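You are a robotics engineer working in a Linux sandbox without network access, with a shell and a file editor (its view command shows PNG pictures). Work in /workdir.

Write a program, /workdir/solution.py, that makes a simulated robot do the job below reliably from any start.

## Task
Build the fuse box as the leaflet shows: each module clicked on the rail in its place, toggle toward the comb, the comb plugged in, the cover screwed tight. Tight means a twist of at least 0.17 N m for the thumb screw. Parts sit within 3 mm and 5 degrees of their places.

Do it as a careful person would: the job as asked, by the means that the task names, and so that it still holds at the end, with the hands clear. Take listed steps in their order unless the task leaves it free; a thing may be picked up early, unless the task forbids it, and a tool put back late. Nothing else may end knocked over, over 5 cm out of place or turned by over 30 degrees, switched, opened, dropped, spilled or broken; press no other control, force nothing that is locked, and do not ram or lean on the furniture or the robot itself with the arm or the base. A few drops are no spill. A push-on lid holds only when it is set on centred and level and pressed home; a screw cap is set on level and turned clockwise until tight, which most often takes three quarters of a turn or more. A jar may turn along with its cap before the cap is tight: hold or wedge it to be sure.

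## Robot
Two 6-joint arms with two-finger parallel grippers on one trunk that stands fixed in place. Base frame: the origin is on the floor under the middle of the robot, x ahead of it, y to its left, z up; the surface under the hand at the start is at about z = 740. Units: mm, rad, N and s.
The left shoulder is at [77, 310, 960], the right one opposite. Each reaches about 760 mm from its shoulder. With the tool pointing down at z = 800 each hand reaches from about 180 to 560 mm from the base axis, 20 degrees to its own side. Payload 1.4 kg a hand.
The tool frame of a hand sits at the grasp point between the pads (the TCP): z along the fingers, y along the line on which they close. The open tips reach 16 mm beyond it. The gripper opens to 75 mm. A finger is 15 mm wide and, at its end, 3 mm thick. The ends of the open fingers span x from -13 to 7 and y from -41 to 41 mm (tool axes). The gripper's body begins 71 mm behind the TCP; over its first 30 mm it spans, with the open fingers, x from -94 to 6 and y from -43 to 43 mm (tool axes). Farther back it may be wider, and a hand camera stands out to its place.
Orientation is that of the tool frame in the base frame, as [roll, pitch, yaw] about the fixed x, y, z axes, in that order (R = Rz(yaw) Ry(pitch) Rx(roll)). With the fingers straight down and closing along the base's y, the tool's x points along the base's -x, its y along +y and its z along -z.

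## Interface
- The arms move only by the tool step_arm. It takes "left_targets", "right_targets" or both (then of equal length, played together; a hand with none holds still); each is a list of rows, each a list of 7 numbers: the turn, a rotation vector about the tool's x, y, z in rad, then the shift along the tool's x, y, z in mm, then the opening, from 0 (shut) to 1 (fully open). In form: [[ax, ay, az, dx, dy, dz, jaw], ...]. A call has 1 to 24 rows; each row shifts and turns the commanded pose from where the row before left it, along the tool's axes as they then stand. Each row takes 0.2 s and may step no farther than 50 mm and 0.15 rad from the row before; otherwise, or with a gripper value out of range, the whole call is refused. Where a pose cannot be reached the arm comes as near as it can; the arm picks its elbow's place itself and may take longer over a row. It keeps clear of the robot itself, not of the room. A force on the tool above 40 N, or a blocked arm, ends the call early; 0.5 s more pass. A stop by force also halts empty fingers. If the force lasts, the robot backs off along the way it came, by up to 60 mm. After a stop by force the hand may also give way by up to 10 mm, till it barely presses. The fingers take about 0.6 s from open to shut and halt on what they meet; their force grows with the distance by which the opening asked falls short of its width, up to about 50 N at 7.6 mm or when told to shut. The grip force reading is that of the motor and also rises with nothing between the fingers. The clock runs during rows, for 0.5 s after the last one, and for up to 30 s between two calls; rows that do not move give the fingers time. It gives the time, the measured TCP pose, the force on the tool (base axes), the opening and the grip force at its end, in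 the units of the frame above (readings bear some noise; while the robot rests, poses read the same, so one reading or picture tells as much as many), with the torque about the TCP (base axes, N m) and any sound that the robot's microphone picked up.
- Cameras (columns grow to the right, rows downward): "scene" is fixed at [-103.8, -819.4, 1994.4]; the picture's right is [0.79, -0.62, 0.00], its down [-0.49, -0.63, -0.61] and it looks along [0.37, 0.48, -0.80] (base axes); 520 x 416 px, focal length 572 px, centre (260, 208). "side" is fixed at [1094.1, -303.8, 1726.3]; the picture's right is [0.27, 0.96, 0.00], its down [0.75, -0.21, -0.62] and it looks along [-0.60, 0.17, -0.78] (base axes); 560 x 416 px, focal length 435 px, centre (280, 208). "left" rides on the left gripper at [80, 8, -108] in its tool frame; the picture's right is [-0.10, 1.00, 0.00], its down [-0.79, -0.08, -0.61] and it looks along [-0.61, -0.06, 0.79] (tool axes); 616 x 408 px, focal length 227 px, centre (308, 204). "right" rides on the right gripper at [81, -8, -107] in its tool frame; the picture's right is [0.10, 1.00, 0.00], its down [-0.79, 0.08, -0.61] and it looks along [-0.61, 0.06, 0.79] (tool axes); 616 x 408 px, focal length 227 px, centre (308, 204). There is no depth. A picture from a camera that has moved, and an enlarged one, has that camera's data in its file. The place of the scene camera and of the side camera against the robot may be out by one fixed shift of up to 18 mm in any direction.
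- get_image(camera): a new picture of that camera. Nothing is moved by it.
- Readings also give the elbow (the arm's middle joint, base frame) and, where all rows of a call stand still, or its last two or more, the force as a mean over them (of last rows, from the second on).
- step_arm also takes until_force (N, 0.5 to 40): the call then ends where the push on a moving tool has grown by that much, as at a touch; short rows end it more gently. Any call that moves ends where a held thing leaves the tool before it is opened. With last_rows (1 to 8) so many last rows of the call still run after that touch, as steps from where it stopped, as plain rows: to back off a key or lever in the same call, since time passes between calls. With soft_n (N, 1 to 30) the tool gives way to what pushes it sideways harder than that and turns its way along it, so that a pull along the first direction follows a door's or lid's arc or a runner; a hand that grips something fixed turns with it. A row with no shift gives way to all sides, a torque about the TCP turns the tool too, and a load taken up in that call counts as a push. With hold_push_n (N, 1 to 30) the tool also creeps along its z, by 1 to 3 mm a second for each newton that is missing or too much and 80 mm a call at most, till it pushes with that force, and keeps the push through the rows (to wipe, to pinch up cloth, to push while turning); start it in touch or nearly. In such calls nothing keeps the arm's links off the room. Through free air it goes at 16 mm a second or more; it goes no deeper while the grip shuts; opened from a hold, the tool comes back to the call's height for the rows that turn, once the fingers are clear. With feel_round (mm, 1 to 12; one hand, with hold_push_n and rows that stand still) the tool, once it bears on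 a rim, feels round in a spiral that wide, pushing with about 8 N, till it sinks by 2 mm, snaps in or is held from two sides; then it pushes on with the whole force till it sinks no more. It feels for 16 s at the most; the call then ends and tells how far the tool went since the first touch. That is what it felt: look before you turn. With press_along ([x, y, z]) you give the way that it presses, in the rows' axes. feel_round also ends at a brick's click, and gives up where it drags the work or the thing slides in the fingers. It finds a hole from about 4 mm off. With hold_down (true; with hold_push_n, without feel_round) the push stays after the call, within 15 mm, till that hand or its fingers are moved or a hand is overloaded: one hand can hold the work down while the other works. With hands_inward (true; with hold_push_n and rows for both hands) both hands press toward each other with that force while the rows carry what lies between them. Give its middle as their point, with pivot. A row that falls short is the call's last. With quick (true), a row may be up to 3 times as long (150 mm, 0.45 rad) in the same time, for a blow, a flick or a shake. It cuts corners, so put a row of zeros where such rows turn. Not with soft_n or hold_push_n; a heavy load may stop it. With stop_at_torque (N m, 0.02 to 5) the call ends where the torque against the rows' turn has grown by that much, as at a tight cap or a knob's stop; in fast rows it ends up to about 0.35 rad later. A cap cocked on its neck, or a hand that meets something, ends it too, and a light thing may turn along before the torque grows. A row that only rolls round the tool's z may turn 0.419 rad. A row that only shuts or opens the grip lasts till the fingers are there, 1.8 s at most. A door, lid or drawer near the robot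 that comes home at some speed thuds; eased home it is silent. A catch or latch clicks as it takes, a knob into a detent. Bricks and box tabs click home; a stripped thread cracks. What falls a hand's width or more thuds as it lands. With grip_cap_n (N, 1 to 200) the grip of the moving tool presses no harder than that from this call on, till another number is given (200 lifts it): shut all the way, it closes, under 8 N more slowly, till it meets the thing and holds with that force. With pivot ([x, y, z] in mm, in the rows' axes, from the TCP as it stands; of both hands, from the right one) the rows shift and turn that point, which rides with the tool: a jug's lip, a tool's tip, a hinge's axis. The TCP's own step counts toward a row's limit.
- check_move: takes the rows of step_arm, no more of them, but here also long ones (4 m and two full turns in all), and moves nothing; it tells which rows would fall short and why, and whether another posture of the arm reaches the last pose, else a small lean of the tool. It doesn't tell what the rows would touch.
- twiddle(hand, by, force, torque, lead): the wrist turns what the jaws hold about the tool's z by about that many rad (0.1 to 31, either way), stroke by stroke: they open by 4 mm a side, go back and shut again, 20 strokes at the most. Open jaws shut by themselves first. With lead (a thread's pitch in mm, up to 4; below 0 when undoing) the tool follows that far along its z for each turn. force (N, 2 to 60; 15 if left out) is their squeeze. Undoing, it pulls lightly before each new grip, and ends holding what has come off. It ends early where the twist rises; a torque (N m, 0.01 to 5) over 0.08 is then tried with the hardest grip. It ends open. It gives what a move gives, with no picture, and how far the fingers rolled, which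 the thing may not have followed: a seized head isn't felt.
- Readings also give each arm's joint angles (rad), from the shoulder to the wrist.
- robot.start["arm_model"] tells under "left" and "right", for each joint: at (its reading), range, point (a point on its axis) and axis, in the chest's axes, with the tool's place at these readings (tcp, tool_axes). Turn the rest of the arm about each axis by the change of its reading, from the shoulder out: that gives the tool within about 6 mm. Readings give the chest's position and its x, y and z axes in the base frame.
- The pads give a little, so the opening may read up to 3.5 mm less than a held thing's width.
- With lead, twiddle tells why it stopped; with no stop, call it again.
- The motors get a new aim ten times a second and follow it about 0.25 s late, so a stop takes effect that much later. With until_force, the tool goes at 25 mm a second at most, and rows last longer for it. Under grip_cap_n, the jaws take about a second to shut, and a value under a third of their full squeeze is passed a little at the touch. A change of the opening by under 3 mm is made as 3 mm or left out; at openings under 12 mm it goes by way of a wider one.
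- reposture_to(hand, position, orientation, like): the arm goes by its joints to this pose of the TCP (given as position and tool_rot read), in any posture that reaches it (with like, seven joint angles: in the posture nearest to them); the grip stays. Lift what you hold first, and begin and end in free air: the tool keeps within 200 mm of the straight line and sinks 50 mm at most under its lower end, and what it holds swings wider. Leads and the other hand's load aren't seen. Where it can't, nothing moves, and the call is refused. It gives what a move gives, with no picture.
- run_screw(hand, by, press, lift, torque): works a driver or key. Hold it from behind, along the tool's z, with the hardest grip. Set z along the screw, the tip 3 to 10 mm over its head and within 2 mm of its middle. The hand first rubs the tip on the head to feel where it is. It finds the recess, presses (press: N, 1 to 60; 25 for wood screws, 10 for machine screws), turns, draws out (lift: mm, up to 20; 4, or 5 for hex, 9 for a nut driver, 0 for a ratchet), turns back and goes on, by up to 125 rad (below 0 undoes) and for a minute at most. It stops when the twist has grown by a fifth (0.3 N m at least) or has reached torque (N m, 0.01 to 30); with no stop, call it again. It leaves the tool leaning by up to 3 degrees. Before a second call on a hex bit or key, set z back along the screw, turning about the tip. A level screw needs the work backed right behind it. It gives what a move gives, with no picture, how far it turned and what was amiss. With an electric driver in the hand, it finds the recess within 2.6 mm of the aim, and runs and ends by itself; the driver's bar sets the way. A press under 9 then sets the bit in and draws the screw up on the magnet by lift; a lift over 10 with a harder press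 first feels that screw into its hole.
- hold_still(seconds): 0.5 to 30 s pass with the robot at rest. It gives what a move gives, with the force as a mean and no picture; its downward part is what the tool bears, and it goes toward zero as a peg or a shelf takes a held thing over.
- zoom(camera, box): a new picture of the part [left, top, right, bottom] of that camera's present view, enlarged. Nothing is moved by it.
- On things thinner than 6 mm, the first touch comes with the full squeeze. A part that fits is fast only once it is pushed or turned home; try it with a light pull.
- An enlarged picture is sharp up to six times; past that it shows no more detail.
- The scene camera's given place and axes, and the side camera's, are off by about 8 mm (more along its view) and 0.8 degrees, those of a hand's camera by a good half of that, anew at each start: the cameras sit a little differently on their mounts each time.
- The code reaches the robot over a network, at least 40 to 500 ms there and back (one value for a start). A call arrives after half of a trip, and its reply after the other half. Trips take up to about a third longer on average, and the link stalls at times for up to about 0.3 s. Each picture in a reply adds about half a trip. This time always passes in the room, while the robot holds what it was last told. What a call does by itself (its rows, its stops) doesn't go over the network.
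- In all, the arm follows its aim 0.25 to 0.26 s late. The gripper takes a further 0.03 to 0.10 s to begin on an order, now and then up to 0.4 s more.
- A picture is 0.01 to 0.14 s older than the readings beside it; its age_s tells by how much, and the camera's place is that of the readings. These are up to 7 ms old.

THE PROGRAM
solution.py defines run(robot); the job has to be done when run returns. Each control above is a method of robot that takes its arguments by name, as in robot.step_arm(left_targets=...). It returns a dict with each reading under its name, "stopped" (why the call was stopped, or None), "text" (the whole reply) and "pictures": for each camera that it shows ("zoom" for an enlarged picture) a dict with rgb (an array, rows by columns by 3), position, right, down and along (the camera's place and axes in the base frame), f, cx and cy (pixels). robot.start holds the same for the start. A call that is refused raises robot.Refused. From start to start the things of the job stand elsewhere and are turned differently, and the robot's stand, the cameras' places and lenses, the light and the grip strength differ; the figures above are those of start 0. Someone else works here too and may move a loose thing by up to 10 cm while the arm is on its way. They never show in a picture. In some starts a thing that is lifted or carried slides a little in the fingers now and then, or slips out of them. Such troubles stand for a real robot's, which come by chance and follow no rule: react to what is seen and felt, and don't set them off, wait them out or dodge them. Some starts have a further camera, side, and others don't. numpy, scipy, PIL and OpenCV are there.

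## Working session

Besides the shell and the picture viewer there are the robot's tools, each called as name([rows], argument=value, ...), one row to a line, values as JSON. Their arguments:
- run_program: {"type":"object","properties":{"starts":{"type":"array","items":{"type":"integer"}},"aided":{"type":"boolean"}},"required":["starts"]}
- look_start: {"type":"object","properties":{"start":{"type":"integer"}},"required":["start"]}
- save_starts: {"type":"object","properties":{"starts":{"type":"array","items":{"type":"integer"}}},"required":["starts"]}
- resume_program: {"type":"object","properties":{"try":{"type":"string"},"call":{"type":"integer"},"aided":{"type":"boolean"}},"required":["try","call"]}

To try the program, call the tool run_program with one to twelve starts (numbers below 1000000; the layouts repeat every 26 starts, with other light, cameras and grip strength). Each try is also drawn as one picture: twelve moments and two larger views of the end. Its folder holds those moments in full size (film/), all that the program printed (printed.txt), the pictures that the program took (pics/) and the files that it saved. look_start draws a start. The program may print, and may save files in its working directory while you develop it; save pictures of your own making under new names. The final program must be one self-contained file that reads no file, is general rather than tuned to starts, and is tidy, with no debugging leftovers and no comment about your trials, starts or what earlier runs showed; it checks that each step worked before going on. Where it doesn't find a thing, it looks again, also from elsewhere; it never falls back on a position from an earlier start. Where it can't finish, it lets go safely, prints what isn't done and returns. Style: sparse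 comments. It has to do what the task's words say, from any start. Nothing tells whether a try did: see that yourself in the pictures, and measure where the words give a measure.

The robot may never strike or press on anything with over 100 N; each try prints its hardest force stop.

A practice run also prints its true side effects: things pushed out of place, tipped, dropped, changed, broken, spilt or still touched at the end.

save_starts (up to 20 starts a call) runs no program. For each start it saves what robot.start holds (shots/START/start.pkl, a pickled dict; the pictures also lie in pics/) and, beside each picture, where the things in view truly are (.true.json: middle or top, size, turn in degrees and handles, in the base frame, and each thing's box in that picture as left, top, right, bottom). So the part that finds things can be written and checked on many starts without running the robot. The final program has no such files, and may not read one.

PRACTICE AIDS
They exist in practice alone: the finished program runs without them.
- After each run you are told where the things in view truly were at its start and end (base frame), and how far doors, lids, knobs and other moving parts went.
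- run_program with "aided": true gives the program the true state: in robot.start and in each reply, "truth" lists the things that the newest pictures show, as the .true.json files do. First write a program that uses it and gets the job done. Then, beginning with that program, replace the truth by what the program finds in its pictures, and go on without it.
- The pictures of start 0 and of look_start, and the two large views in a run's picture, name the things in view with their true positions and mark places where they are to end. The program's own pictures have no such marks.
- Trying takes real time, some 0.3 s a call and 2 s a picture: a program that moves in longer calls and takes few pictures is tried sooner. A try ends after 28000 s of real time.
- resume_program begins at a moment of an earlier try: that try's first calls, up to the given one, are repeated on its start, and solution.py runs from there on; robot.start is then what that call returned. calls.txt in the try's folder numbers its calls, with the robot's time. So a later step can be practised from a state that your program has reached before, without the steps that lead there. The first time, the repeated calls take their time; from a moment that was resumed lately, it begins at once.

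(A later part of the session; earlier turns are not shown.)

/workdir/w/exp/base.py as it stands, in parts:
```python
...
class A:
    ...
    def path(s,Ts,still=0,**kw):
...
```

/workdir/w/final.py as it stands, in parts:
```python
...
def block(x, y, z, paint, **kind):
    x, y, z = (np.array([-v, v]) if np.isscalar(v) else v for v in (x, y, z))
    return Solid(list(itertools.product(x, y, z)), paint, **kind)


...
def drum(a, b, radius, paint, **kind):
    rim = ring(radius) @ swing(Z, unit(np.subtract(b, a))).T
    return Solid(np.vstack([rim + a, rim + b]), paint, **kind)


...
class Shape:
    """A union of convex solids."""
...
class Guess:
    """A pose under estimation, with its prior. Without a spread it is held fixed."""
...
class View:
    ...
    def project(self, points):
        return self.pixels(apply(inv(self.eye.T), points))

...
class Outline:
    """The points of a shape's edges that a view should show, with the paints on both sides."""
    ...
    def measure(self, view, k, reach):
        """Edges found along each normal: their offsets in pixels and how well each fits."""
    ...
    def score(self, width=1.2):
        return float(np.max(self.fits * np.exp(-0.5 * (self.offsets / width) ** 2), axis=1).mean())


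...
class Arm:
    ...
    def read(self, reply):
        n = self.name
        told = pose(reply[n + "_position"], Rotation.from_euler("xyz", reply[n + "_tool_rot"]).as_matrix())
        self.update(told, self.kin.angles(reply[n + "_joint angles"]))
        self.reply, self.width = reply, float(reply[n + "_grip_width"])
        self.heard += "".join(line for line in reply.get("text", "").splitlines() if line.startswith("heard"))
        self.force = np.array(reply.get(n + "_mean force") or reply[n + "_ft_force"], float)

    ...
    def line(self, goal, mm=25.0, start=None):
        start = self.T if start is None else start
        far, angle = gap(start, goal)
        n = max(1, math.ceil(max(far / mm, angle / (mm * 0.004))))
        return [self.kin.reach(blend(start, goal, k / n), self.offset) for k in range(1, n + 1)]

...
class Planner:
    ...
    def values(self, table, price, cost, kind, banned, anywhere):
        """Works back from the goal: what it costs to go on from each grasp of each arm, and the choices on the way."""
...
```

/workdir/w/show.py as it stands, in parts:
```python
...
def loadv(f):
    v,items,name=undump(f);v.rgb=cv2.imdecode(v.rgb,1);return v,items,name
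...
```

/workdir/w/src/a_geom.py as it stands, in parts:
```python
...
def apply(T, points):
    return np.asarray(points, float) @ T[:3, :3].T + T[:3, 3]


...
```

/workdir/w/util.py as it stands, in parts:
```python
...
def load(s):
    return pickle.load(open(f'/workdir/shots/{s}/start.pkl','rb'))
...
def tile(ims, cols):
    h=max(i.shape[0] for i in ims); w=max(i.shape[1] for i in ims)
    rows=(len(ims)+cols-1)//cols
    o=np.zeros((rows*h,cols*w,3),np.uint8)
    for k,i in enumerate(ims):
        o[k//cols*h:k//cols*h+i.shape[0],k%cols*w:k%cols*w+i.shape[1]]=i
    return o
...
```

```bash
cd /workdir/w/src; cat e_arm.py; cat ../exp/harness.py; cat ../show4.py; cat ../exp/combs.py
```

```text
from d_fit import *
from c_models import *

# ---------------------------------------------------------------- arms

def pose_error(goal, T):
    return np.concatenate([goal[:3, 3] - T[:3, 3], rotvec(goal[:3, :3] @ T[:3, :3].T)])


class Trouble(Exception):
    """A step did not work."""


class Arm:
    """One arm. Its joints are soft and stick, so motor aims lead the wanted angles by the learnt friction."""

    SLACK = np.array([4.0, 1.6, 0.3, 0.6, 2.1, 1.2]) / 1000
    SCATTER = np.array([1.0, 2.5, 6.0, 3.0, 2.0, 2.0]) / 1000
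    LEAD = np.array([[-6, -31, -20, -18, -14, -14], [6, 26, 17, 16, 15, 14]]) / 1000
    STIFFNESS = np.array([80.0, 80.0, 80.0, 40.0, 10.0, 10.0])
    CHOICES = [np.flatnonzero(c) for c in itertools.product((0, 1), repeat=6)][1:]

    def __init__(self, robot, name):
        self.robot, self.name, self.sign = robot, name, 1 if name == "left" else -1
        start = robot.start
        self.kin = Kinematics(start["arm_model"][name], np.array(start["chest position"]))
        self.offset, self.slack = np.zeros(6), np.zeros(6)
        self.lead = self.LEAD.copy()
        self.part = self.grasp = self.pinch = self.motors = None
        self.held_width, self.heard = 0.0, ""
        self.read(start)
        self.aim, self.jaw = self.motors.copy(), self.width
        picture = start["pictures"][name]
        self.lens, self.frame = picture["f"], np.array(np.shape(picture["rgb"])[1::-1], float)
        self.mount = self.told_mount = inv(self.kin.forward(self.motors)) @ camera_pose(picture)
        self.gains = np.ones(3)

    def read(self, reply):
        n = self.name
        told = pose(reply[n + "_position"], Rotation.from_euler("xyz", reply[n + "_tool_rot"]).as_matrix())
        self.update(told, self.kin.angles(reply[n + "_joint angles"]))
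        self.reply, self.width = reply, float(reply[n + "_grip_width"])
        self.heard += "".join(line for line in reply.get("text", "").splitlines() if line.startswith("heard"))
        self.force = np.array(reply.get(n + "_mean force") or reply[n + "_ft_force"], float)

    def update(self, told, q):
        w = np.repeat([1 / 0.2, 1000], 3)
        J = self.kin.jacobian(q) * w[:, None]
        q = q + np.linalg.solve(J.T @ J + 1e6 * np.eye(6), J.T @ (w * pose_error(told, self.kin.forward(q))))
        if self.motors is not None:
            self.slack = np.clip(self.slack - (q - self.motors), -self.SLACK, self.SLACK)
        self.motors = q

    def resync(self, aim):
        """Gives the motors a known aim, since the sum of many rows drifts and a stop changes it."""
        T = self.kin.forward(aim)
        with contextlib.suppress(self.robot.Refused):
            self.read(self.robot.reposture_to(hand=self.name, position=T[:3, 3].tolist(), like=self.kin.readings(aim),
                                              orientation=Rotation.from_matrix(T[:3, :3]).as_euler("xyz").tolist()))
        self.aim = aim

    def look(self, points=None, border=12.0, most=4.0):
        """A picture from the hand camera, enlarged to just hold the given points."""
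        box = None
        if points is not None:
            local = apply(inv(self.T @ self.mount), points)
            local[:, 2] = np.maximum(local[:, 2], 40)
            uv, pad = local[:, :2] / local[:, 2:] * self.lens + self.frame / 2, border * self.lens / local[:, 2:]
            low, high = np.maximum((uv - pad).min(axis=0), 0), np.minimum((uv + pad).max(axis=0), self.frame)
            share = max(((high - low) / self.frame).max(), 1 / most)
            if share < 0.9:
                corner = np.clip((low + high - share * self.frame) / 2, 0, (1 - share) * self.frame)
                box = [*corner, *(corner + share * self.frame)]
        return self.view(self.picture(box))

    def scan(self):
        """The upper two thirds of the hand camera's view, pieced together from enlarged pictures."""
        w, h = self.frame / 3
        tiles = [[self.picture([x * w, y * h, (x + 1) * w, (y + 1) * h]) for x in range(3)] for y in range(2)]
        return self.view(dict(tiles[0][0], rgb=np.vstack([np.hstack([tile["rgb"] for tile in row]) for row in tiles])))

    def picture(self, box=None):
        if box is None:
            picture = self.robot.get_image(camera=self.name)["pictures"][self.name]
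        else:
            picture = self.robot.zoom(camera=self.name, box=[float(v) for v in box])["pictures"]["zoom"]
        told = camera_pose(picture)
        self.told_mount = blend(self.told_mount, inv(self.kin.forward(self.motors)) @ told, 0.3)
        self.update(told @ inv(self.told_mount), self.motors)
        return picture

    def view(self, picture):
        view = View(picture, Guess(self.T @ self.mount), self.gains)
        view.arm, view.joints = self, self.motors + self.slack
        view.riders = [(shape, inv(self.mount), 1.2) for shape in (fingers(self.width), PALM)]
        return view

    def aim_view(self, view):
        """Brings an earlier view up to the present calibration."""
        view.eye.T = self.kin.forward(view.joints + self.offset) @ self.mount

    @property
    def q(self):
        return self.motors + self.offset + self.slack

    @property
    def T(self):
        return self.kin.forward(self.q)

    def send(self, aims, still=0, **options):
        """Plays motor aims, one row or more for each. Returns why the robot stopped them, if it did."""
        rows, ends, at = [], [], self.aim
        before = self.kin.forward(at)
        for aim in list(aims) + [aims[-1] if len(aims) else at] * still:
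            aim = self.kin.clamp(aim)
            mm, rad = gap(before, self.kin.forward(aim))
            parts = max(1, math.ceil(max(mm / 45, rad / 0.135)))
            for k in range(1, parts + 1):
                ends.append(at + (aim - at) * k / parts)
                T = self.kin.forward(ends[-1])
                step = inv(before) @ T
                rows.append([float(v) for v in (*rotvec(step), *step[:3, 3], min(1.0, max(0.0, self.jaw / 75)))])
                before = T
            at = aim
        for k in range(0, len(rows), 24):
            reply = self.robot.step_arm(**{self.name + "_targets": rows[k:k + 24]}, **options)
            self.aim = ends[min(k + 24, len(rows)) - 1]
            self.read(reply)
            if reply["stopped"]:
                print("STOP", self.name, reply["stopped"])
                self.resync(self.motors)
                return reply["stopped"]
        return None

    def aim_for(self, q, way):
        """Motor aims that bring the joints to q, coming the given ways; a joint with no way rests."""
        lead = np.where(way > 0, self.lead[1], np.where(way < 0, self.lead[0], self.lead.mean(axis=0)))
        return q - self.offset + np.where(way == 0, -self.slack, way * self.SLACK) + lead + self.bearing(q)

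    def strain(self, q, force):
        """How far the motor aims must lead for the tool to give a force."""
        return self.kin.jacobian(q)[:3].T @ force / self.STIFFNESS / 800

    def bearing(self, q):
        return self.strain(q, self.part.weight * Z) if self.part else 0.0

    def learn(self, way, before, rate):
        lag, moved = self.aim - self.motors - self.bearing(self.q), (self.motors - before) * way > 0.0015
        for j in np.flatnonzero(way):
            k = int(way[j] > 0)
            change = lag[j] - self.lead[k, j]
            if moved[j] or change * way[j] > 0:
                change = rate * np.clip(change, -0.015, 0.015) if moved[j] else np.clip(change, -0.005, 0.005)
                self.lead[:, j] += change * np.where(np.arange(2) == k, 1.0, 0.3)
        self.lead = np.clip(self.lead, self.LEAD - 0.014, self.LEAD + 0.014)

    def follow(self, path, free=True, **options):
        """Runs through joint angles, one row each."""
        here, way, aims, before = self.q, np.zeros(6), [], self.motors
        for k, q in enumerate(path):
            ahead = path[min(k + 2, len(path) - 1)] - here
            turned = np.where(np.abs(ahead) > 0.002, np.sign(ahead), way)
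            if not aims:
                aims.append(self.aim_for(here, turned))
            way, here = turned, q
            aims.append(self.aim_for(q, way))
        stop = self.send(aims, still=1, **options)
        if free and not stop:
            self.learn(way, before, 0.4)
        return stop

    def trim(self, goal, weights, point):
        """One small step toward a pose, by the joints that do it most surely."""
        T = self.T
        error = pose_error(goal @ shift(*point), T @ shift(*point)) * weights
        J = self.kin.jacobian(self.q)
        J[:3] += np.cross(J[3:].T, T[:3, :3] @ point).T
        J *= weights[:, None]
        doubt = np.sum(J * J, axis=0) * self.SCATTER ** 2
        best, step = error @ error, np.zeros(6)
        for joints in self.CHOICES:
            A = J[:, joints]
            d = np.linalg.solve(A.T @ A + 400 * np.eye(len(joints)), A.T @ error)
            cost = np.sum((error - A @ d) ** 2) + doubt[joints].sum()
            if cost < best:
                best, step = cost, np.zeros(6)
                step[joints] = d
        if not step.any():
            return False
        way, before = np.sign(step), self.motors
        self.send([self.aim_for(self.q, way), self.aim_for(self.q + step, way)], still=1)
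        self.learn(way, before, 0.7)
        return True

    def nearest(self, T, point=(0, 0, 0)):
        return self.kin.forward(self.kin.reach(T, self.offset, point))

    def settle(self, goal, across=0.7, height=1.2, deg=0.8, point=(0, 0, 0), tries=5):
        """Trims the pose until a point on the tool is within the tolerances."""
        weights, point = 1 / np.array([across, across, height] + [deg * DEG] * 3), np.array(point, float)
        goal = self.nearest(goal, point)
        for _ in range(tries):
            if np.abs(pose_error(goal @ shift(*point), self.T @ shift(*point)) * weights).max() < 1:
                return True
            if gap(goal, self.T)[0] > 16 or not self.trim(goal, weights, point):
                break
        return False

    def arc(self, mm):
        """The motion that raises the tool by the shoulder alone."""
        points, axes, _ = self.kin.chain(self.q)
        return turn(axes[1] * mm / self.kin.jacobian(self.q)[2, 1], points[1])

    def dip(self, mm):
        """Lowers the tool on that arc, which the friction of the other joints cannot spoil."""
        step = -mm / self.kin.jacobian(self.q)[2, 1] * np.eye(6)[1]
        return self.send([self.aim_for(self.q + share * step, np.sign(step)) for share in (0, 0.5, 1)], still=1)

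    def line(self, goal, mm=25.0, start=None):
        start = self.T if start is None else start
        far, angle = gap(start, goal)
        n = max(1, math.ceil(max(far / mm, angle / (mm * 0.004))))
        return [self.kin.reach(blend(start, goal, k / n), self.offset) for k in range(1, n + 1)]

    def slide(self, goal, mm=25.0, **options):
        return self.follow(self.line(goal, mm), **options)

    def push(self, force, base):
        """Leans on something with a force (base axes), on top of the given motor aims."""
        return self.send([base + self.strain(self.q, force)], still=2)

    def relax(self):
        self.send([self.aim_for(self.q, np.zeros(6))], still=1)

    def grip(self, width, **options):
        self.jaw = width
        return self.send([self.aim], **options)

    def find_mount(self):
        """Finds where the camera sits from the outline of the fingers at two openings."""
        mount = self.mount
        hand, shots = Guess(np.eye(4), 5, 0.45, mount[:3, 3]), []
        for width in (75, 25):
            self.grip(width)
            view = View(self.picture(np.array([1, 1, 2, 2]) / 3 * np.tile(self.frame, 2)), Guess(mount))
            shots.append((view, fingers(self.width), hand, [(PALM, shift(3, 0, 16), 0)]))
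        fit(shots, 14)
        fit(shots, 3)
        self.mount = inv(hand.T) @ mount
import sys,pickle,time,os,json,traceback,builtins,glob,io
os.environ['OMP_NUM_THREADS']='1'
sys.path[:0]=['/workdir/w/src','/workdir/w','/workdir/w/exp']
import importlib
TOP=importlib.import_module(sorted(os.path.basename(f)[:-3] for f in glob.glob('/workdir/w/src/?_*.py'))[-1])
globals().update({k:v for k,v in vars(TOP).items() if not k.startswith('__')})
np.set_printoptions(precision=1,suppress=True,linewidth=190)
SHAPES={k:v for k,v in vars(TOP).items() if isinstance(v,Shape)}
SHAPES.update({'BRK'+k:v for k,v in BREAKERS.items()});SHAPES.update({'BAR'+k:v for k,v in BARS.items()})
class Wall(BaseException): pass
class Proxy:
    def __init__(s,r,n=0): s.r,s.n,s.start,s.Refused,s.t,s.truth=r,n,r.start,r.Refused,r.start['t'],r.start.get('truth')
    def __getattr__(s,k):
        f=getattr(s.r,k)
        def call(**a):
            if time.time()-T0>LIMIT[0]: raise Wall('wall limit')
            s.n+=1;o=f(**a);s.t=o.get('t',s.t);s.last=o
            if o.get('truth'): s.truth=o['truth']
            h=[l for l in o['text'].splitlines() if l.startswith('heard')]
            if h: print(*h)
            if k not in('step_arm','zoom','get_image','reposture_to'): print(k,[l for l in o['text'].splitlines() if not l.startswith(('t:','left','right','chest'))])
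            return o
        return call
R=[None];T0=time.time();LIMIT=[5400]
class P(pickle.Pickler):
    def persistent_id(s,o):
        if isinstance(o,Proxy): return 'robot'
        if isinstance(o,Shape):
            for k,v in SHAPES.items():
                if v is o: return k
            for k,v in FINGERS.items():
                if v is o: return k
            if o.solids[0] is BOX.solids[0]: return ['ALL',[(s.corners.tolist(),s.paint,s.flat,s.plain) for s in o.solids[1:]]]
class U(pickle.Unpickler):
    def find_class(s,m,n): return getattr(TOP,n) if m[1:2]=='_' else super().find_class(m,n)
    def persistent_load(s,k): return Shape((BOX.solids[:1] if k[0]=='ALL' else BOX.solids)+[Solid(c,list(PAINTS)[p],f,l) for c,p,f,l in k[1]]) if isinstance(k,list) else R[0] if k=='robot' else SHAPES[k] if isinstance(k,str) else fingers(2*k[0],2*k[1])
def dump(o,f):
    with open(f,'wb') as h: P(h).dump(o)
def undump(f): return U(open(f,'rb')).load()
def mark(job,name=''):
    for a in job.arms: a.reply=None
    t,job.planner.tables=job.planner.tables,{}
    dump((job,R[0].n),f'state{R[0].n}.pkl');job.planner.tables=t;print('== STATE',name,'t',R[0].t,'cpu',time.process_time(),'wall',time.time()-T0)
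_print=builtins.print
LOGF=[None];BRIEF=[]
def _p(*a,**k):
    if LOGF[0] is None: LOGF[0]=open('log.txt','w')
    a=[round(float(x),2) if isinstance(x,(float,np.floating)) else x for x in a]
    _print(f'[{R[0].n}]' if R[0] else '',*a,**k,flush=True,file=LOGF[0])
    if str(a[0]).startswith(('TROUBLE','STOP')): BRIEF.append(f'[{R[0].n}]'+' '.join(map(str,a)).replace('TROUBLE Trying again:','')[:70])
def draw(view,items,name=''):
    k=1.0 if view.size[0]>900 else 1.5
    im=cv2.resize(view.rgb,None,fx=k,fy=k,interpolation=cv2.INTER_CUBIC)
    for shape,T,others in items:
        o=Outline(view,shape,T,others,most=300)
        if not o.count: continue
        o.measure(view,0,3); s=np.max(o.fits*np.exp(-.5*(o.offsets/1.2)**2),1)
        for p,q in zip((o.uv+.5)*k-.5,s): cv2.circle(im,(int(p[0]*16),int(p[1]*16)),14,(0,255,0) if q>.3 else (255,0,255),-1,cv2.LINE_AA,4)
    cv2.putText(im,name,(5,22),0,.7,(255,255,0),2);return im
LOG={}
def snap(view,items,name=''):
    n=getattr(view,'n',R[0].n);v=copy.copy(view);v.arm=None;v._levels=[];v._blobs={};v.eye=Guess(view.eye.T);v.rgb=cv2.imencode('.png',view.rgb)[1]
    os.makedirs('v',exist_ok=True);dump((v,items,name),f'v/{n:04d}_{name.replace(" ","_")}.pkl')
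def wrap_(cls,name,after):
    f=getattr(cls,name)
    def g(s,*a,**k):
        o=f(s,*a,**k);after(s,o,*a);return o
    setattr(cls,name,g)
def hook():
    builtins.snap=snap
    builtins.print=_p
    fs=Arm.send
    def send(s,aims,*a,**k):
        m0,a0,l0=s.motors.copy(),s.aim.copy(),s.lead.copy();o=fs(s,aims,*a,**k)
        with open('moves.pkl','ab') as h: pickle.dump((R[0].n,s.name,sys._getframe(1).f_code.co_name,s.part and s.part.name,m0,a0,np.array(aims),s.motors,s.aim,l0,s.force,o),h)
        return o
    Arm.send=send
    wrap_(Job,'install',lambda s,o,t:mark(s,t.name))
    fb=Job.recover
    def bo(s):
        mark(s,'trouble');fb(s)
    Job.recover=bo
    wrap_(Job,'survey',lambda s,o:(setattr(s,'surveyed',True),mark(s,'survey')))
    wrap_(Arm,'view',lambda s,o,*a:setattr(o,'n',R[0].n))
    wrap_(Scene,'track',lambda s,o,v,t,*a:snap(v,[(t.shape,t.T,s.solids([t],1.))],'track '+t.name))
    wrap_(Scene,'see_box',lambda s,o,v,*a:snap(v,[(s.assembly,s.box.T if o is None else o,s.loose(2.))],'box'))
    f=Scene.see_held
    def g(s,v):
        o=f(s,v);snap(v,[(v.arm.part.shape,v.eye.T@inv(v.arm.mount)@v.arm.grasp,[])],'held');return o
    Scene.see_held=g
    wrap_(Scene,'accept',lambda s,o,vs,t,*a:len(vs)<4 and [snap(v,[(t.shape,t.T,s.solids([t],1.))] if t.T is not None else [],'find '+t.name) for v in vs])
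def begin(robot,state=None):
    R[0]=Proxy(robot);hook()
    if state is None: return None
    job,R[0].n=undump('/workdir/runs/'+state+'.pkl');job.__class__=Job;job.surveyed=True
    class F: start=pickle.load(open('/workdir/shots/0/start.pkl','rb'))
    fresh=Job(F)
    for a,b in zip([job,job.scene,job.planner]+job.arms+job.scene.things,[fresh,fresh.scene,fresh.planner]+fresh.arms+fresh.scene.things):
        for k,v in vars(b).items():
            if k not in vars(a) or k in('rests','mark','weight'): setattr(a,k,v)
    for a,b in zip(job.scene.things,fresh.scene.things):
        if a.goal is not None: a.goal=min((t.goal for t in fresh.scene.parts if t.name==a.name),key=lambda g:gap(g,a.goal)[0])
    job.scene.seat(job.scene.bars[0],job.scene.bars[0].seated)
    for a in job.arms:
        m=a.kin.forward(a.motors);a.read(robot.start);d=gap(m,a.kin.forward(a.motors));print('resume gap',a.name,d[0],a.width)
        if d[0]>3: a.resync(a.motors)
    return job
def report(S):
    for t in S.things:
        if t.T is not None: print('  ',t.name,t.middle,'up',t.T[2,:3].round(1),'yaw',heading(t.T[:3,0])/DEG)
        else: print('  ',t.name,'MISSING')
def rel(a,goal):
    E=inv(goal@a.grasp)@a.T@a.grasp;return np.r_[E[:3,3],rotvec(E)/DEG]

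def guarded(J,f):
    try: f();mark(J,'end')
    except (Exception,Wall): e=traceback.format_exc();print(e);mark(J,'crash');BRIEF.append(' '.join(l.strip()[-70:] for l in e.splitlines()[-4:] if '^' not in l))
    _print('seated',sum(t.seated for t in J.scene.parts),*BRIEF[-6:],sep='|')
from show import *
ims=[]
for a in sys.argv[1:]:
    r,n=a.split(':')
    for f in sorted(glob.glob(f'/workdir/runs/{r}/v/{int(n):04d}_held*'))[:1]:
        v,it,nm=loadv(f);sh,T,_=it[0];uv=v.project(apply(T,sh.corners));lo,hi=uv.min(0),uv.max(0);c=(lo+hi)/2;h=(hi-lo).max()*.58
        k=800/(2*h);M=np.float32([[k,0,-k*c[0]+160],[0,k,-k*(c[1]-h)]])
        im=cv2.warpAffine(v.rgb,M,(320,800),flags=cv2.INTER_CUBIC);im=(255*(im/255.)**.6).astype(np.uint8)
        o=Outline(v,sh,T,it[0][2],most=150)
        for p in o.uv@M[:,:2].T+M[:,2]: cv2.circle(im,(int(p[0]*16),int(p[1]*16)),16,(0,255,0),-1,cv2.LINE_AA,4)
        for p in uv[:16]@M[:,:2].T+M[:,2]: cv2.circle(im,(int(p[0]*16),int(p[1]*16)),30,(255,0,0),-1,cv2.LINE_AA,4)
        cv2.putText(im,a,(5,18),0,.5,(255,255,0),1);ims.append(im)
cv2.imwrite('/workdir/w/o.png',np.hstack(ims)[...,::-1])
import sys,glob,re
for d in [x for p in sys.argv[1:] for x in sorted(glob.glob(f'/workdir/runs/{p}_start*'),key=lambda s:int(s.split('start')[-1]))]:
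    L=open(d+'/log.txt').read().splitlines();out=[];on=False
    for l in L:
        m=re.search(r"chain comb \['(\w)\w+ 6.6 fit'\]",l)
        if m: on=True;out=[m[1]]
        if not on or ']' not in l: continue
        v=re.findall(r'\[([-\d. ]+)\]',l[l.index(']')+1:])
        f=lambda s,n=3:','.join(s.split()[:n])
        if ' dip' in l: out.append('D'+f(v[1]))
        if 'feed' in l: out.append(v[0].split()[2])
        if 'press' in l: out.append('p'+v[0].split()[2])
        if 'stuck' in l: out.append('S'+f(v[0],4))
        if 'inspect comb' in l: print(d[14:],*out,'=>',l.split()[3],f(v[0]));on=False
```

```bash
cd /workdir/w; cat show.py show3.py; ls ../runs/047_start31 | head -30; ls ../runs/047_start31/v | awk -F_ '$1>815 && $1<930' | tr '\n' ' '; python3 exp/combs.py 043 044 047
```

```text
import sys;sys.path[:0]=['/workdir/w/exp']
from harness import *
from util import tile
def loadv(f):
    v,items,name=undump(f);v.rgb=cv2.imdecode(v.rgb,1);return v,items,name
if __name__=='__main__':
    run=glob.glob(f'/workdir/runs/{sys.argv[1]}*')[0];ims=[]
    for n in sys.argv[2:]:
        L=[loadv(f) for f in sorted(glob.glob(f'{run}/v/{int(n):04d}_*'))]
        im=draw(L[0][0],[(s,L[0][0].eye.T@inv(v.eye.T)@T,o) for v,it,_ in L for s,T,o in it],f'{n} '+','.join(x[2] for x in L))
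        ims.append(im if len(sys.argv)<4 else cv2.resize(im,(770,510) if len(sys.argv)<7 else (560,371),interpolation=cv2.INTER_AREA))
    cv2.imwrite('/workdir/w/o.png',tile(ims,min(len(ims),2 if len(ims)<5 else 3))[...,::-1])
from show import *
ims=[]
for a in sys.argv[1:]:
    r,n=a.split(':')
    for f in sorted(glob.glob(f'/workdir/runs/{r}/v/{int(n):04d}_*'))[:1]:
        v,it,nm=loadv(f);sh,T,_=it[0];c=v.project(apply(T,sh.middle));h=v.scale(apply(T,sh.middle))*sh.radius*1.5
        k=400/(2*h);M=np.float32([[k,0,-k*(c[0]-h)],[0,k,-k*(c[1]-h)]])
        im=cv2.warpAffine(v.rgb,M,(400,400),flags=cv2.INTER_CUBIC);im=(255*(im/255.)**.6).astype(np.uint8)
        o=Outline(v,sh,T,it[0][2],most=200)
        for p in o.uv@M[:,:2].T+M[:,2]: cv2.circle(im,(int(p[0]*16),int(p[1]*16)),16,(0,255,0),-1,cv2.LINE_AA,4)
        cv2.putText(im,a,(5,18),0,.5,(255,255,0),1);ims.append(im)
cv2.imwrite('/workdir/w/o.png',tile(ims,4)[...,::-1])
calls.txt
film
film.png
log.txt
moves.pkl
pics
printed.txt
solution.py
state211.pkl
state324.pkl
state432.pkl
state493.pkl
state545.pkl
state603.pkl
state669.pkl
state740.pkl
state816.pkl
state86.pkl
state894.pkl
state924.pkl
state932.pkl
state940.pkl
state948.pkl
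state956.pkl
state964.pkl
state978.pkl
v
0816_inspect.pkl 0821_track_comb.pkl 0823_track_comb.pkl 0832_held.pkl 0835_held.pkl 0839_offered.pkl 0840_offered.pkl 0842_offered.pkl 0843_offered.pkl 0861_held.pkl 0867_held.pkl 0868_box.pkl 0869_held.pkl 0869_sight.pkl 0874_box.pkl 0875_held.pkl 0875_sight.pkl 0879_box.pkl 0880_held.pkl 0880_sight.pkl 0893_box.pkl 0894_inspect.pkl 0900_box.pkl 0907_find_comb.pkl 0914_find_comb.pkl 0922_find_comb.pkl 0924_track_comb.pkl 043_start10 l D0.,-0.2,6.4 4.1 1. -0.1 -0.8 p-2.3 p-2.8 => 0.44 0.7,-0.1,-1.4
043_start11 r D-0.,-0.1,8.1 6.6 6.3 5.9 p3.8 p2.6 S-0.3,-2.6,5.1,-1.9 D0.5,0.5,9.1 7.7 6.2 3.5 3.4 3.2 p2.2 p0.5 => 0.48 1.4,-0.6,-0.7
043_start12 r D0.1,0.7,8.4 6.9 2.8 2.6 1.8 -0.7 p-6.1 p-7.7 => 0.54 1.5,-1.,0.3
043_start14 l D0.5,0.4,7.7 6.3 3.8 2.8 -0.3 -0.9 p-1.5 p-2.7 => 0.47 0.5,-0.3,-0.6
043_start15 l D-0.2,0.1,7.9 6.8 3.2 1.3 -1.1 -1.3 p-3.7 p-3.7 => 0.5 1.3,0.1,-0.8
043_start16 r D-0.1,-0.3,7.2 6.4 6.4 6.3 p-3.3 p-4.3 S1.,4.,-6.,8. p-6.2 p-7.2 => 0.58 1.6,-0.3,-0.2
043_start17 l D-0.2,0.3,8.2 1.2 -0.5 -1. -1.3 -2.1 p-4.4 p-5. => 0.41 1.1,0.4,-1.9
043_start19 l D0.,0.5,7.5 8.5 6.3 3.1 2.6 p-2.1 p-3.1 => 0.4 0.6,-0.3,1.1
043_start20 l D0.3,-0.7,7.8 4.7 4.6 0.9 0.1 -0.2 p-2.4 p-2.9 => 0.42 1.1,-0.,-1.1
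043_start21 l D-0.3,1.,6. 1.5 1.5 -3. -3.2 p-4.6 p-5.5 => 0.5 1.4,0.1,-1.6
044_start2 l D-0.3,-0.2,8.2 5.1 2. 1.9 -0.3 -0.4 p-1.6 p-5. => 0.44 1.3,0.4,0.
044_start3 l D0.1,-0.9,9.3 8.3 8.5 8.1 p8.7 p5.6 S-0.9,-1.,6.2,-3.1 D0.4,-0.4,6.9 2.2 2.1 0.6 0.4 p-1.1 p-3.3 => 0.4 1.1,0.1,0.3
044_start4 l D0.1,-0.4,8. 2.9 0.8 0.4 -1.7 -1.7 p-7.1 p-8.5 => 0.58 1.5,0.6,0.
044_start8 l D0.9,-1.3,8.6 1.8 4.2 1.2 0.2 -0.4 p-1.4 p-5.1 => 0.51 1.9,0.2,0.
044_start9 l D-0.1,-0.5,8. 2.4 0.7 0.4 -0.9 -1. p-2.2 p-3.9 => 0.36 1.5,0.,0.3
044_start13 r D0.7,-0.1,9.2 8.6 7.6 7.1 p6.4 p5.1 S0.1,-1.6,5.4,-0.2 D-0.8,0.2,7.1 5.9 3.3 0.6 0.6 0.2 p-1.4 p-6.5 => 0.4 1.5,0.5,0.
044_start18 l D-0.1,-0.1,8.2 3.5 3.6 -0.2 -0.2 -0.6 p-2. p-4.5 => 0.42 1.4,0.1,0.6
044_start22 l D-1.3,1.2,5.4 1.9 -0.1 -0.4 -4.9 p-5.5 p-6.2 => 0.55 2.4,0.5,0.
044_start24 r D0.6,0.5,8.4 6.4 5.1 2.9 0.7 -1.1 p-12.8 p-14. => 0.42 1.7,-1.6,0.
044_start25 l D-0.5,0.4,5.9 3.7 3.6 3.3 3. p-6.5 p-7.3 => 0.58 2.,1.3,0.
044_start26 l D0.5,0.7,5.6 1.1 0.8 0.8 0.3 p-1.8 p-2.6 => 0.46 1.2,1.,0.
047_start27 l D-1.4,0.8,3.6 0.9 -1.8 -4.2 p-5.5 p-6.7 => 0.52 1.8,1.,0.1
047_start28 l D-0.,0.9,6.1 3.2 0.9 -0.5 -0.7 p-1.5 p-2.3 => 0.44 0.8,1.4,0.
047_start29 l D0.4,-0.2,7.7 3.4 2.2 -0.3 -1.8 -3.3 p-5. p-5.6 => 0.49 1.7,1.5,-0.
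047_start30 l D0.7,0.1,7.7 2.9 0.4 1.6 -1. -2.2 p-5.4 p-7.6 => 0.47 1.8,0.8,0.
047_start31 l D-1.7,1.9,3.5 3. 2.9 2.7 p2.3 p1.7 => 0.2 5.4,3.6,6.4
047_start32 l D0.1,0.3,6.3 3.6 3. 2.6 2.6 p2.2 p1.4 => 0.22 3.7,2.9,-0.
047_start33 r D0.1,-0.1,6.5 4.3 0.9 -0.3 -0.4 p-2.4 p-3.5 => 0.4 0.1,-0.7,0.
047_start34 l D-0.3,1.3,3.8 0.3 -0.6 -1. p-1.8 p-3.1 => 0.45 0.4,0.9,0.
047_start35 l D-0.1,0.5,8.1 7.7 3.5 3.6 3.5 p3.5 p3. => 0.16 4.9,-1.9,5.2
047_start36 l D0.6,-0.5,7.6 2.2 0.9 0.3 -0.5 -0.6 p-1.7 p-4.2 => 0.39 1.4,-0.,0.
047_start37 r D0.1,0.2,6.7 -0.9 -1.6 -4.7 -4.6 p-3.2 p-8.1 => 0.22 1.6,-3.5,0.
047_start38 r D-1.,-1.2,8.8 8.1 7.6 7.3 p6.4 p4.8 S-1.8,-2.4,6.,-0.3 D-0.2,-0.4,6. 5.6 5.1 4.8 p4.8 p2. S-0.3,-0.,3.3,5.7 p2.7 p1.4 => 0.11 3.,-3.,0.
```

```bash
cd /workdir/w; python3 show.py 047_start31 832 835 842 843; grep -n -E "^\[(8[12-6][0-9])\]" ../runs/047_start31/log.txt | cut -c1-170 | head -30
```

```text
415:[815] box left 0.55 off [-1.4  0.4 -0.5  4.3  2.2 -2.5]
416:[816] inspect red breaker 0.56 [ 0.2 -0.6  0.2 -0.7 -0.  -0. ]
417:[816] == STATE red breaker t 1362.6 cpu 94.69 wall 1714.95
418:[816] chain comb ['right 11.8 air', 'left 6.6 fit']
419:[821] track comb 0.52 [-0.1 -0.6  0.6] z 740.1
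420:[823] track comb 0.52 [-0.5 -0.3 -1.8] z 738.3
421:[828] at grasp [ 0.1 -0.1 -0.  -0.1 -0.1 -0.1]
422:[829] closed comb 10.9 of 11.8
423:[832] held comb 0.38 0.51 [ 0.4  0.1 -0.   0.1 -0.3  0.5]
424:[832] chain comb ['right 11.8 air', 'left 6.6 fit']
425:[835] held comb 0.44 0.48 [0. 0. 0. 0. 0. 0.]
426:[840] offered 0.45 0.64 0.37 0.39 [ 0.9  1.3  1.1 -0.6  0.5  1.3] [ 0.2 -1.1  0.9 -0.9  0.5  0.5]
427:[843] offered 0.45 0.47 0.26 0.35 [-0.2 -1.6  0.2 -1.5  0.  -1.5] [-0.2  1.2 -0.9 -0.8  0.6  0.9]
428:[855] closed comb 6.2 of 6.6
429:[861] held comb 0.38 0.64 [-0.6  0.   2.1 -1.7  1.5  0.4]
430:[863] chain comb ['left 6.6 fit']
431:[867] held comb 0.43 0.49 [ 0.6  0.6  0.3 -2.4  1.2 -0. ]
432:[868] box left 0.55 off [ 1.6 -1.  -0.4 -5.7  0.7  2.4]
433:[869] held comb 0.49 0.52 [0. 0. 0. 0. 0. 0.]
```

View /workdir/w/o.png

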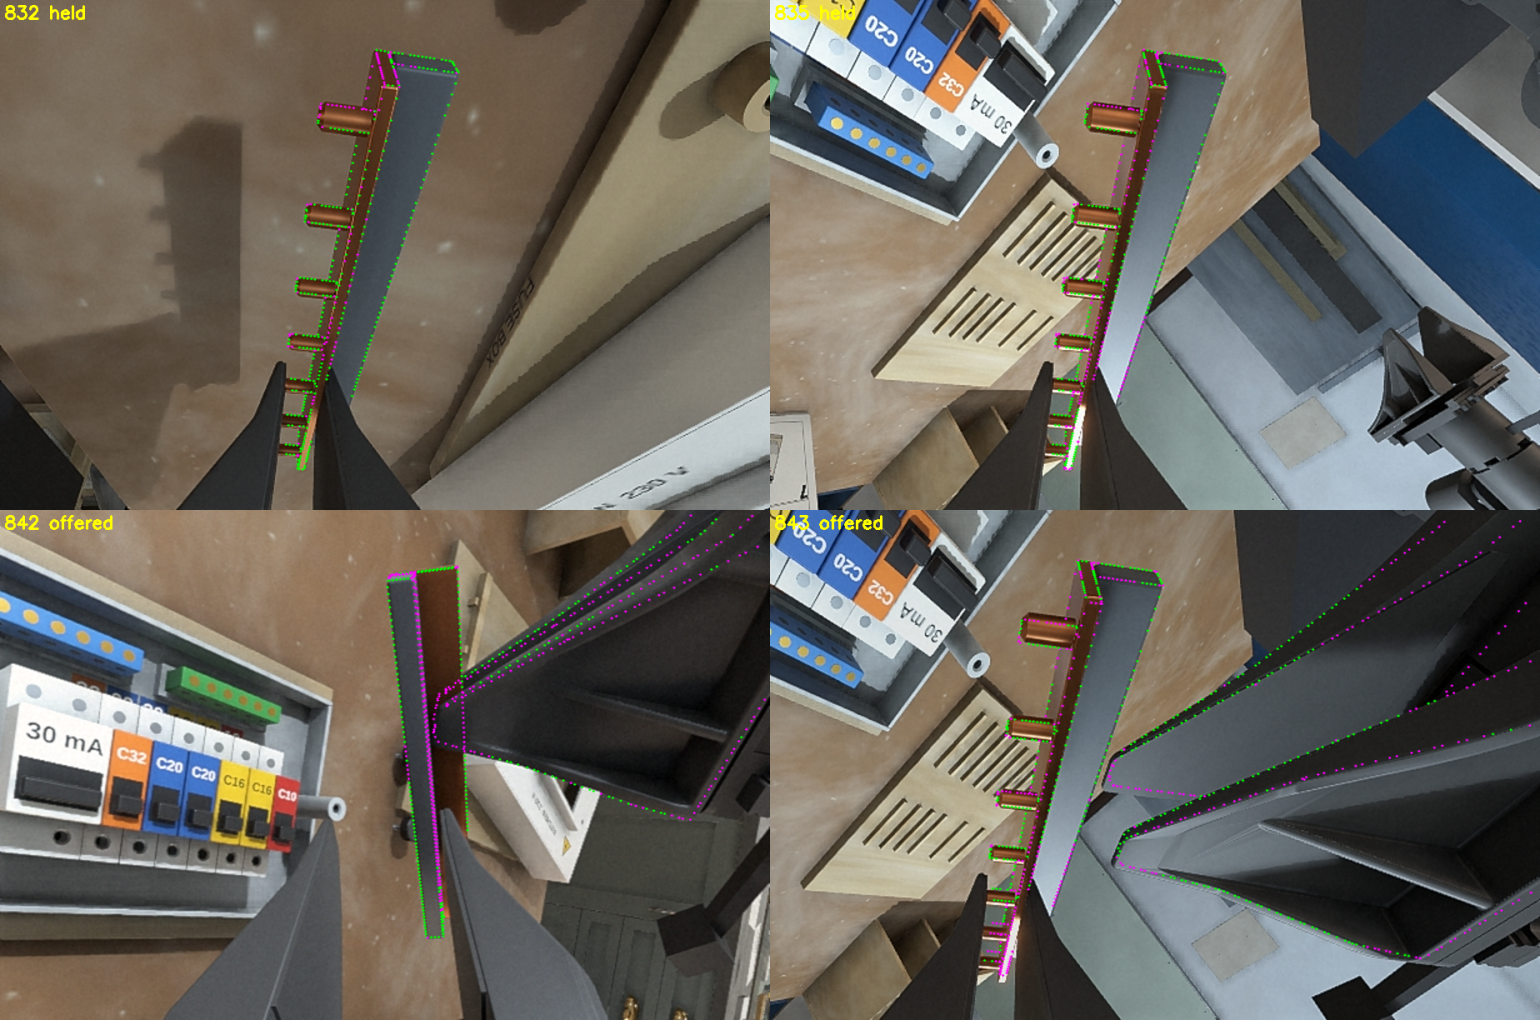

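```bash
cd /workdir/w; cat > exp/cm1.py <<'E'
import sys;sys.path[:0]=['/workdir/w']
from show import *
V=[]
for d in sorted(glob.glob('/workdir/runs/04[347]_start*')):
    L=open(d+'/log.txt').read().splitlines()
    import re
    ns=[int(l[1:l.index(']')]) for l in L if ' track comb' in l][:2]
    for n in ns:
        for f in glob.glob(f'{d}/v/{n:04d}_track_comb*'): V.append(loadv(f))
    ns=[int(l[1:l.index(']')]) for l in L if ' held comb' in l][:2]
    for n in ns:
        for f in glob.glob(f'{d}/v/{n:04d}_held*'): V.append(loadv(f))
print(len(V))
def shape(p):
    pins=[drum((k*PITCH,p['py'],p['pz']),(k*PITCH,p['py'],PIN),p['pr'],'copper') for k in range(-3,4)]
    return Shape([block(p['L'],(p['y0'],p['y1']),(PIN,p['zp']),'copper'),block(p['L2'],(p['h0'],p['h1']),(p['zp'],p['zt']),'black')]+pins)
p=dict(py=0,pz=.2,pr=1.7,L=60.8,L2=60.8,y0=-14.2,y1=3.8,zp=12,h0=-14.2,h1=-7.6,zt=24)
V=V[::2]
Ts=[it[0][1] for v,it,_ in V]
def ev(p,keep=False):
    S=shape(p);s=[]
    for i,(v,it,_) in enumerate(V):
        g=Guess(Ts[i],3,2,S.middle);fit([(v,S,g,it[0][2])],1.2)
        o=Outline(v,S,g.T,it[0][2],most=400)
        if o.count>20: o.measure(v,0,3);s.append(o.score(1.1))
        if keep: Ts[i]=g.T
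    return np.mean(s)
for it in range(2):
  ev(p,True)
  for k in ['py','y1','h1','y0','h0','zp','zt','pz','L','L2','pr']:
    ds=(-1.2,-.6,0,.6,1.2) if k=='py' else (-.2,0,.2) if k=='pr' else (-.4,0,.4)
    r=[ev({**p,k:p[k]+d}) for d in ds];c=np.polyfit(ds,r,2);d=np.clip(-c[1]/2/c[0],ds[0],ds[-1]) if c[0]<0 else ds[int(np.argmax(r))]
    p[k]+=d;print(k,round(p[k],2),[round(x,4) for x in r],flush=True)
E
timeout 560 python3 exp/cm1.py
```

```text
142
py -0.64 [np.float64(0.4936), np.float64(0.4946), np.float64(0.494), np.float64(0.4895), np.float64(0.4855)]
y1 3.77 [np.float64(0.4937), np.float64(0.4955), np.float64(0.4931)]
h1 -7.57 [np.float64(0.4925), np.float64(0.4956), np.float64(0.4932)]
y0 -14.12 [np.float64(0.4885), np.float64(0.4946), np.float64(0.4921)]
h0 -14.21 [np.float64(0.4901), np.float64(0.4946), np.float64(0.4897)]
zp 12.4 [np.float64(0.4599), np.float64(0.494), np.float64(0.509)]
zt 24.2 [np.float64(0.4876), np.float64(0.509), np.float64(0.509)]
pz 0.6 [np.float64(0.5006), np.float64(0.5102), np.float64(0.5189)]
L 60.4 [np.float64(0.5195), np.float64(0.5189), np.float64(0.519)]
L2 60.61 [np.float64(0.5193), np.float64(0.5195), np.float64(0.5121)]
pr 1.9 [np.float64(0.5114), np.float64(0.5203), np.float64(0.531)]
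py -0.4 [np.float64(0.5195), np.float64(0.5273), np.float64(0.531), np.float64(0.5297), np.float64(0.5262)]
y1 3.37 [np.float64(0.5314), np.float64(0.5307), np.float64(0.5298)]
h1 -7.57 [np.float64(0.5292), np.float64(0.5314), np.float64(0.5292)]
y0 -14.15 [np.float64(0.529), np.float64(0.5317), np.float64(0.5279)]
h0 -14.25 [np.float64(0.5289), np.float64(0.5312), np.float64(0.5278)]
zp 12.55 [np.float64(0.5024), np.float64(0.5316), np.float64(0.5277)]
zt 24.28 [np.float64(0.52), np.float64(0.5362), np.float64(0.5289)]
pz 0.69 [np.float64(0.5269), np.float64(0.5371), np.float64(0.5333)]
L 60.53 [np.float64(0.5334), np.float64(0.537), np.float64(0.5363)]
L2 60.48 [np.float64(0.5369), np.float64(0.5382), np.float64(0.5323)]
pr 2.1 [np.float64(0.5252), np.float64(0.5376), np.float64(0.5499)]
```

```bash
cd /workdir/w; sed -i 's/^p=dict.*/p=dict(py=-.4,pz=.69,pr=2.2,L=60.5,L2=60.5,y0=-14.2,y1=3.5,zp=12.55,h0=-14.2,h1=-7.6,zt=24.3)/; s/for k in \[.py.*/for k in ["pr","py","y1","pz","zp","zt","L","L2"]:/; s/\[round(x,4) for x in r\]/[round(float(x),4) for x in r]/' exp/cm1.py; timeout 560 python3 exp/cm1.py; python3 - <<'E'
import json,glob
for f in sorted(glob.glob('/workdir/shots/0/pics/*true.json'))[:1]:
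    d=json.load(open(f));print([t for t in (d if isinstance(d,list) else d.values()) if 'comb' in str(t)][:1])
E
```

```text
142
pr 2.11 [0.5461, 0.5476, 0.522]
py -0.06 [0.5362, 0.5443, 0.5501, 0.549, 0.5458]
y1 3.62 [0.5492, 0.5503, 0.55]
pz 0.73 [0.5438, 0.5519, 0.5463]
zp 12.56 [0.5294, 0.5513, 0.531]
zt 24.29 [0.5384, 0.5519, 0.5375]
L 60.5 [0.5476, 0.5516, 0.5476]
L2 60.59 [0.5465, 0.5519, 0.5498]
pr 2.11 [0.5379, 0.552, 0.5373]
py -0.07 [0.5424, 0.5497, 0.5516, 0.5488, 0.5425]
y1 3.6 [0.5509, 0.5519, 0.5506]
pz 0.77 [0.5453, 0.5515, 0.5473]
zp 12.57 [0.5288, 0.5516, 0.5317]
zt 24.29 [0.5385, 0.552, 0.5381]
L 60.58 [0.548, 0.5518, 0.5502]
L2 60.62 [0.5468, 0.5516, 0.548]
[[{'name': 'fuse box', 'centre': [613.0, -129.0, 785.0], 'size': [300.0, 210.0, 89.0], 'yaw': -88.0, 'tilt': 0, 'foot_top_z': [740.0, 829.0], 'box': [19, 241, 171, 315]}, {'name': 'neutral bar', 'centre': [628.0, 413.0, 754.0], 'size': [70.0, 12.0, 28.0], 'yaw': -138.0, 'tilt': 0, 'foot_top_z': [740.0, 768.0], 'box': [305, 251, 331, 274]}, {'name': 'earth bar', 'centre': [695.0, 91.0, 754.0], 'size': [70.0, 12.0, 28.0], 'yaw': -92.0, 'tilt': 0, 'foot_top_z': [740.0, 768.0]}, {'name': 'busbar comb', 'centre': [425.0, -260.0, 756.0], 'size': [122.0, 18.0, 24.0], 'yaw': -73.0, 'tilt': 88, 'foot_top_z': [740.0, 772.0], 'box': [0, 217, 15, 236]}, {'name': 'fuse box cover', 'centre': [596.0, -546.0, 785.0], 'size': [268.0, 178.0, 72.0], 'yaw': -93.0, 'tilt': 4, 'foot_top_z': [740.0, 831.0], 'box': [0, 285, 35, 325]}, {'name': 'earth leakage module', 'centre': [581.0, 152.0, 766.0], 'size': [36.0, 82.0, 80.0], 'yaw': -97.0, 'tilt': 81, 'foot_top_z': [740.0, 793.0], 'box': [185, 243, 202, 261]}, {'name': 'rail breaker', 'centre': [405.0, 229.0, 792.0], 'size': [18.0, 82.0, 80.0], 'yaw': -97.0, 'tilt': 0,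 'foot_top_z': [752.0, 831.0], 'box': [182, 177, 215, 230]}, {'name': 'rail breaker', 'centre': [422.0, 372.0, 792.0], 'size': [18.0, 82.0, 80.0], 'yaw': -97.0, 'tilt': 0, 'foot_top_z': [752.0, 831.0], 'box': [272, 174, 289, 228]}, {'name': 'rail breaker', 'centre': [527.0, 263.0, 792.0], 'size': [18.0, 82.0, 80.0], 'yaw': -97.0, 'tilt': 0, 'foot_top_z': [752.0, 831.0]}, {'name': 'rail breaker', 'centre': [521.0, 215.0, 792.0], 'size': [18.0, 82.0, 80.0], 'yaw': -97.0, 'tilt': 0, 'foot_top_z': [752.0, 831.0], 'box': [206, 226, 219, 242]}, {'name': 'rail breaker', 'centre': [417.0, 324.0, 792.0], 'size': [18.0, 82.0, 80.0], 'yaw': -97.0, 'tilt': 0, 'foot_top_z': [752.0, 831.0], 'box': [243, 175, 265, 228]}, {'name': 'rail breaker', 'centre': [411.0, 277.0, 792.0], 'size': [18.0, 82.0, 80.0], 'yaw': -97.0, 'tilt': 0, 'foot_top_z': [752.0, 831.0], 'box': [212, 176, 239, 229]}, {'name': 'thumb screw', 'centre': [383.0, -149.0, 755.0], 'size': [25.0, 25.0, 30.0], 'yaw': -94.0, 'tilt': 0, 'foot_top_z': [740.0, 770.0], 'box': [5, 207, 29, 222]}, {'name': 'thumb screw', 'centre': [314.0, -272.0, 755.0], 'size': [25.0, 25.0, 30.0], 'yaw': 6.0, 'tilt': 0, 'foot_top_z': [740.0, 770.0]}, {'name': 'cover board', 'centre': [516.0, -450.0, 754.0], 'size': [280.0, 290.0, 28.0], 'yaw': -93.0, 'tilt': 0, 'foot_top_z': [740.0, 768.0], 'box': [0, 246, 53, 301]}, {'name': 'breaker board', 'centre': [508.0, 289.0, 749.0], 'size': [210.0, 290.0, 18.0], 'yaw': -97.0, 'tilt': 0, 'foot_top_z': [740.0, 758.0], 'box': [181, 167, 305, 274]}]]
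```

```bash
cd /workdir/w; cat > exp/cm2.py <<'E'
import sys;sys.path[:0]=['/workdir/w']
from show import *
ims=[]
for d in sorted(glob.glob('/workdir/runs/047_start*'))[:8]:
    L=open(d+'/log.txt').read().splitlines()
    ns=[int(l[1:l.index(']')]) for l in L if ' inspect red breaker' in l or 'inspect yellow' in l][-1:]
    for n in ns:
        v,it,_=loadv(glob.glob(f'{d}/v/{n:04d}_inspect*')[0]);T=it[0][1]
        k=9;xs,ys=np.meshgrid(np.arange(-64,12,1/k),np.arange(-20,-43,-1/k))
        P=apply(T,np.stack([xs,ys,xs*0+50],-1).reshape(-1,3));uv=v.project(P).reshape(*xs.shape,2).astype(np.float32)
        im=cv2.remap(v.rgb,uv,None,cv2.INTER_CUBIC)
        for j in range(-3,1): cv2.circle(im,(int((j*18+64)*k),12*k),int(3.1*k),(0,255,0),1,cv2.LINE_AA)
        cv2.line(im,(0,21*k),(im.shape[1],21*k),(255,0,0),1)
        cv2.putText(im,str(apply(inv(T),v.eye.T[:3,3]).round()),(5,18),0,.5,(255,0,0),1);ims.append(im)
cv2.imwrite('/workdir/w/o.png',tile(ims,2)[...,::-1])
E
python3 exp/cm2.py
```

```text
(no output)
```

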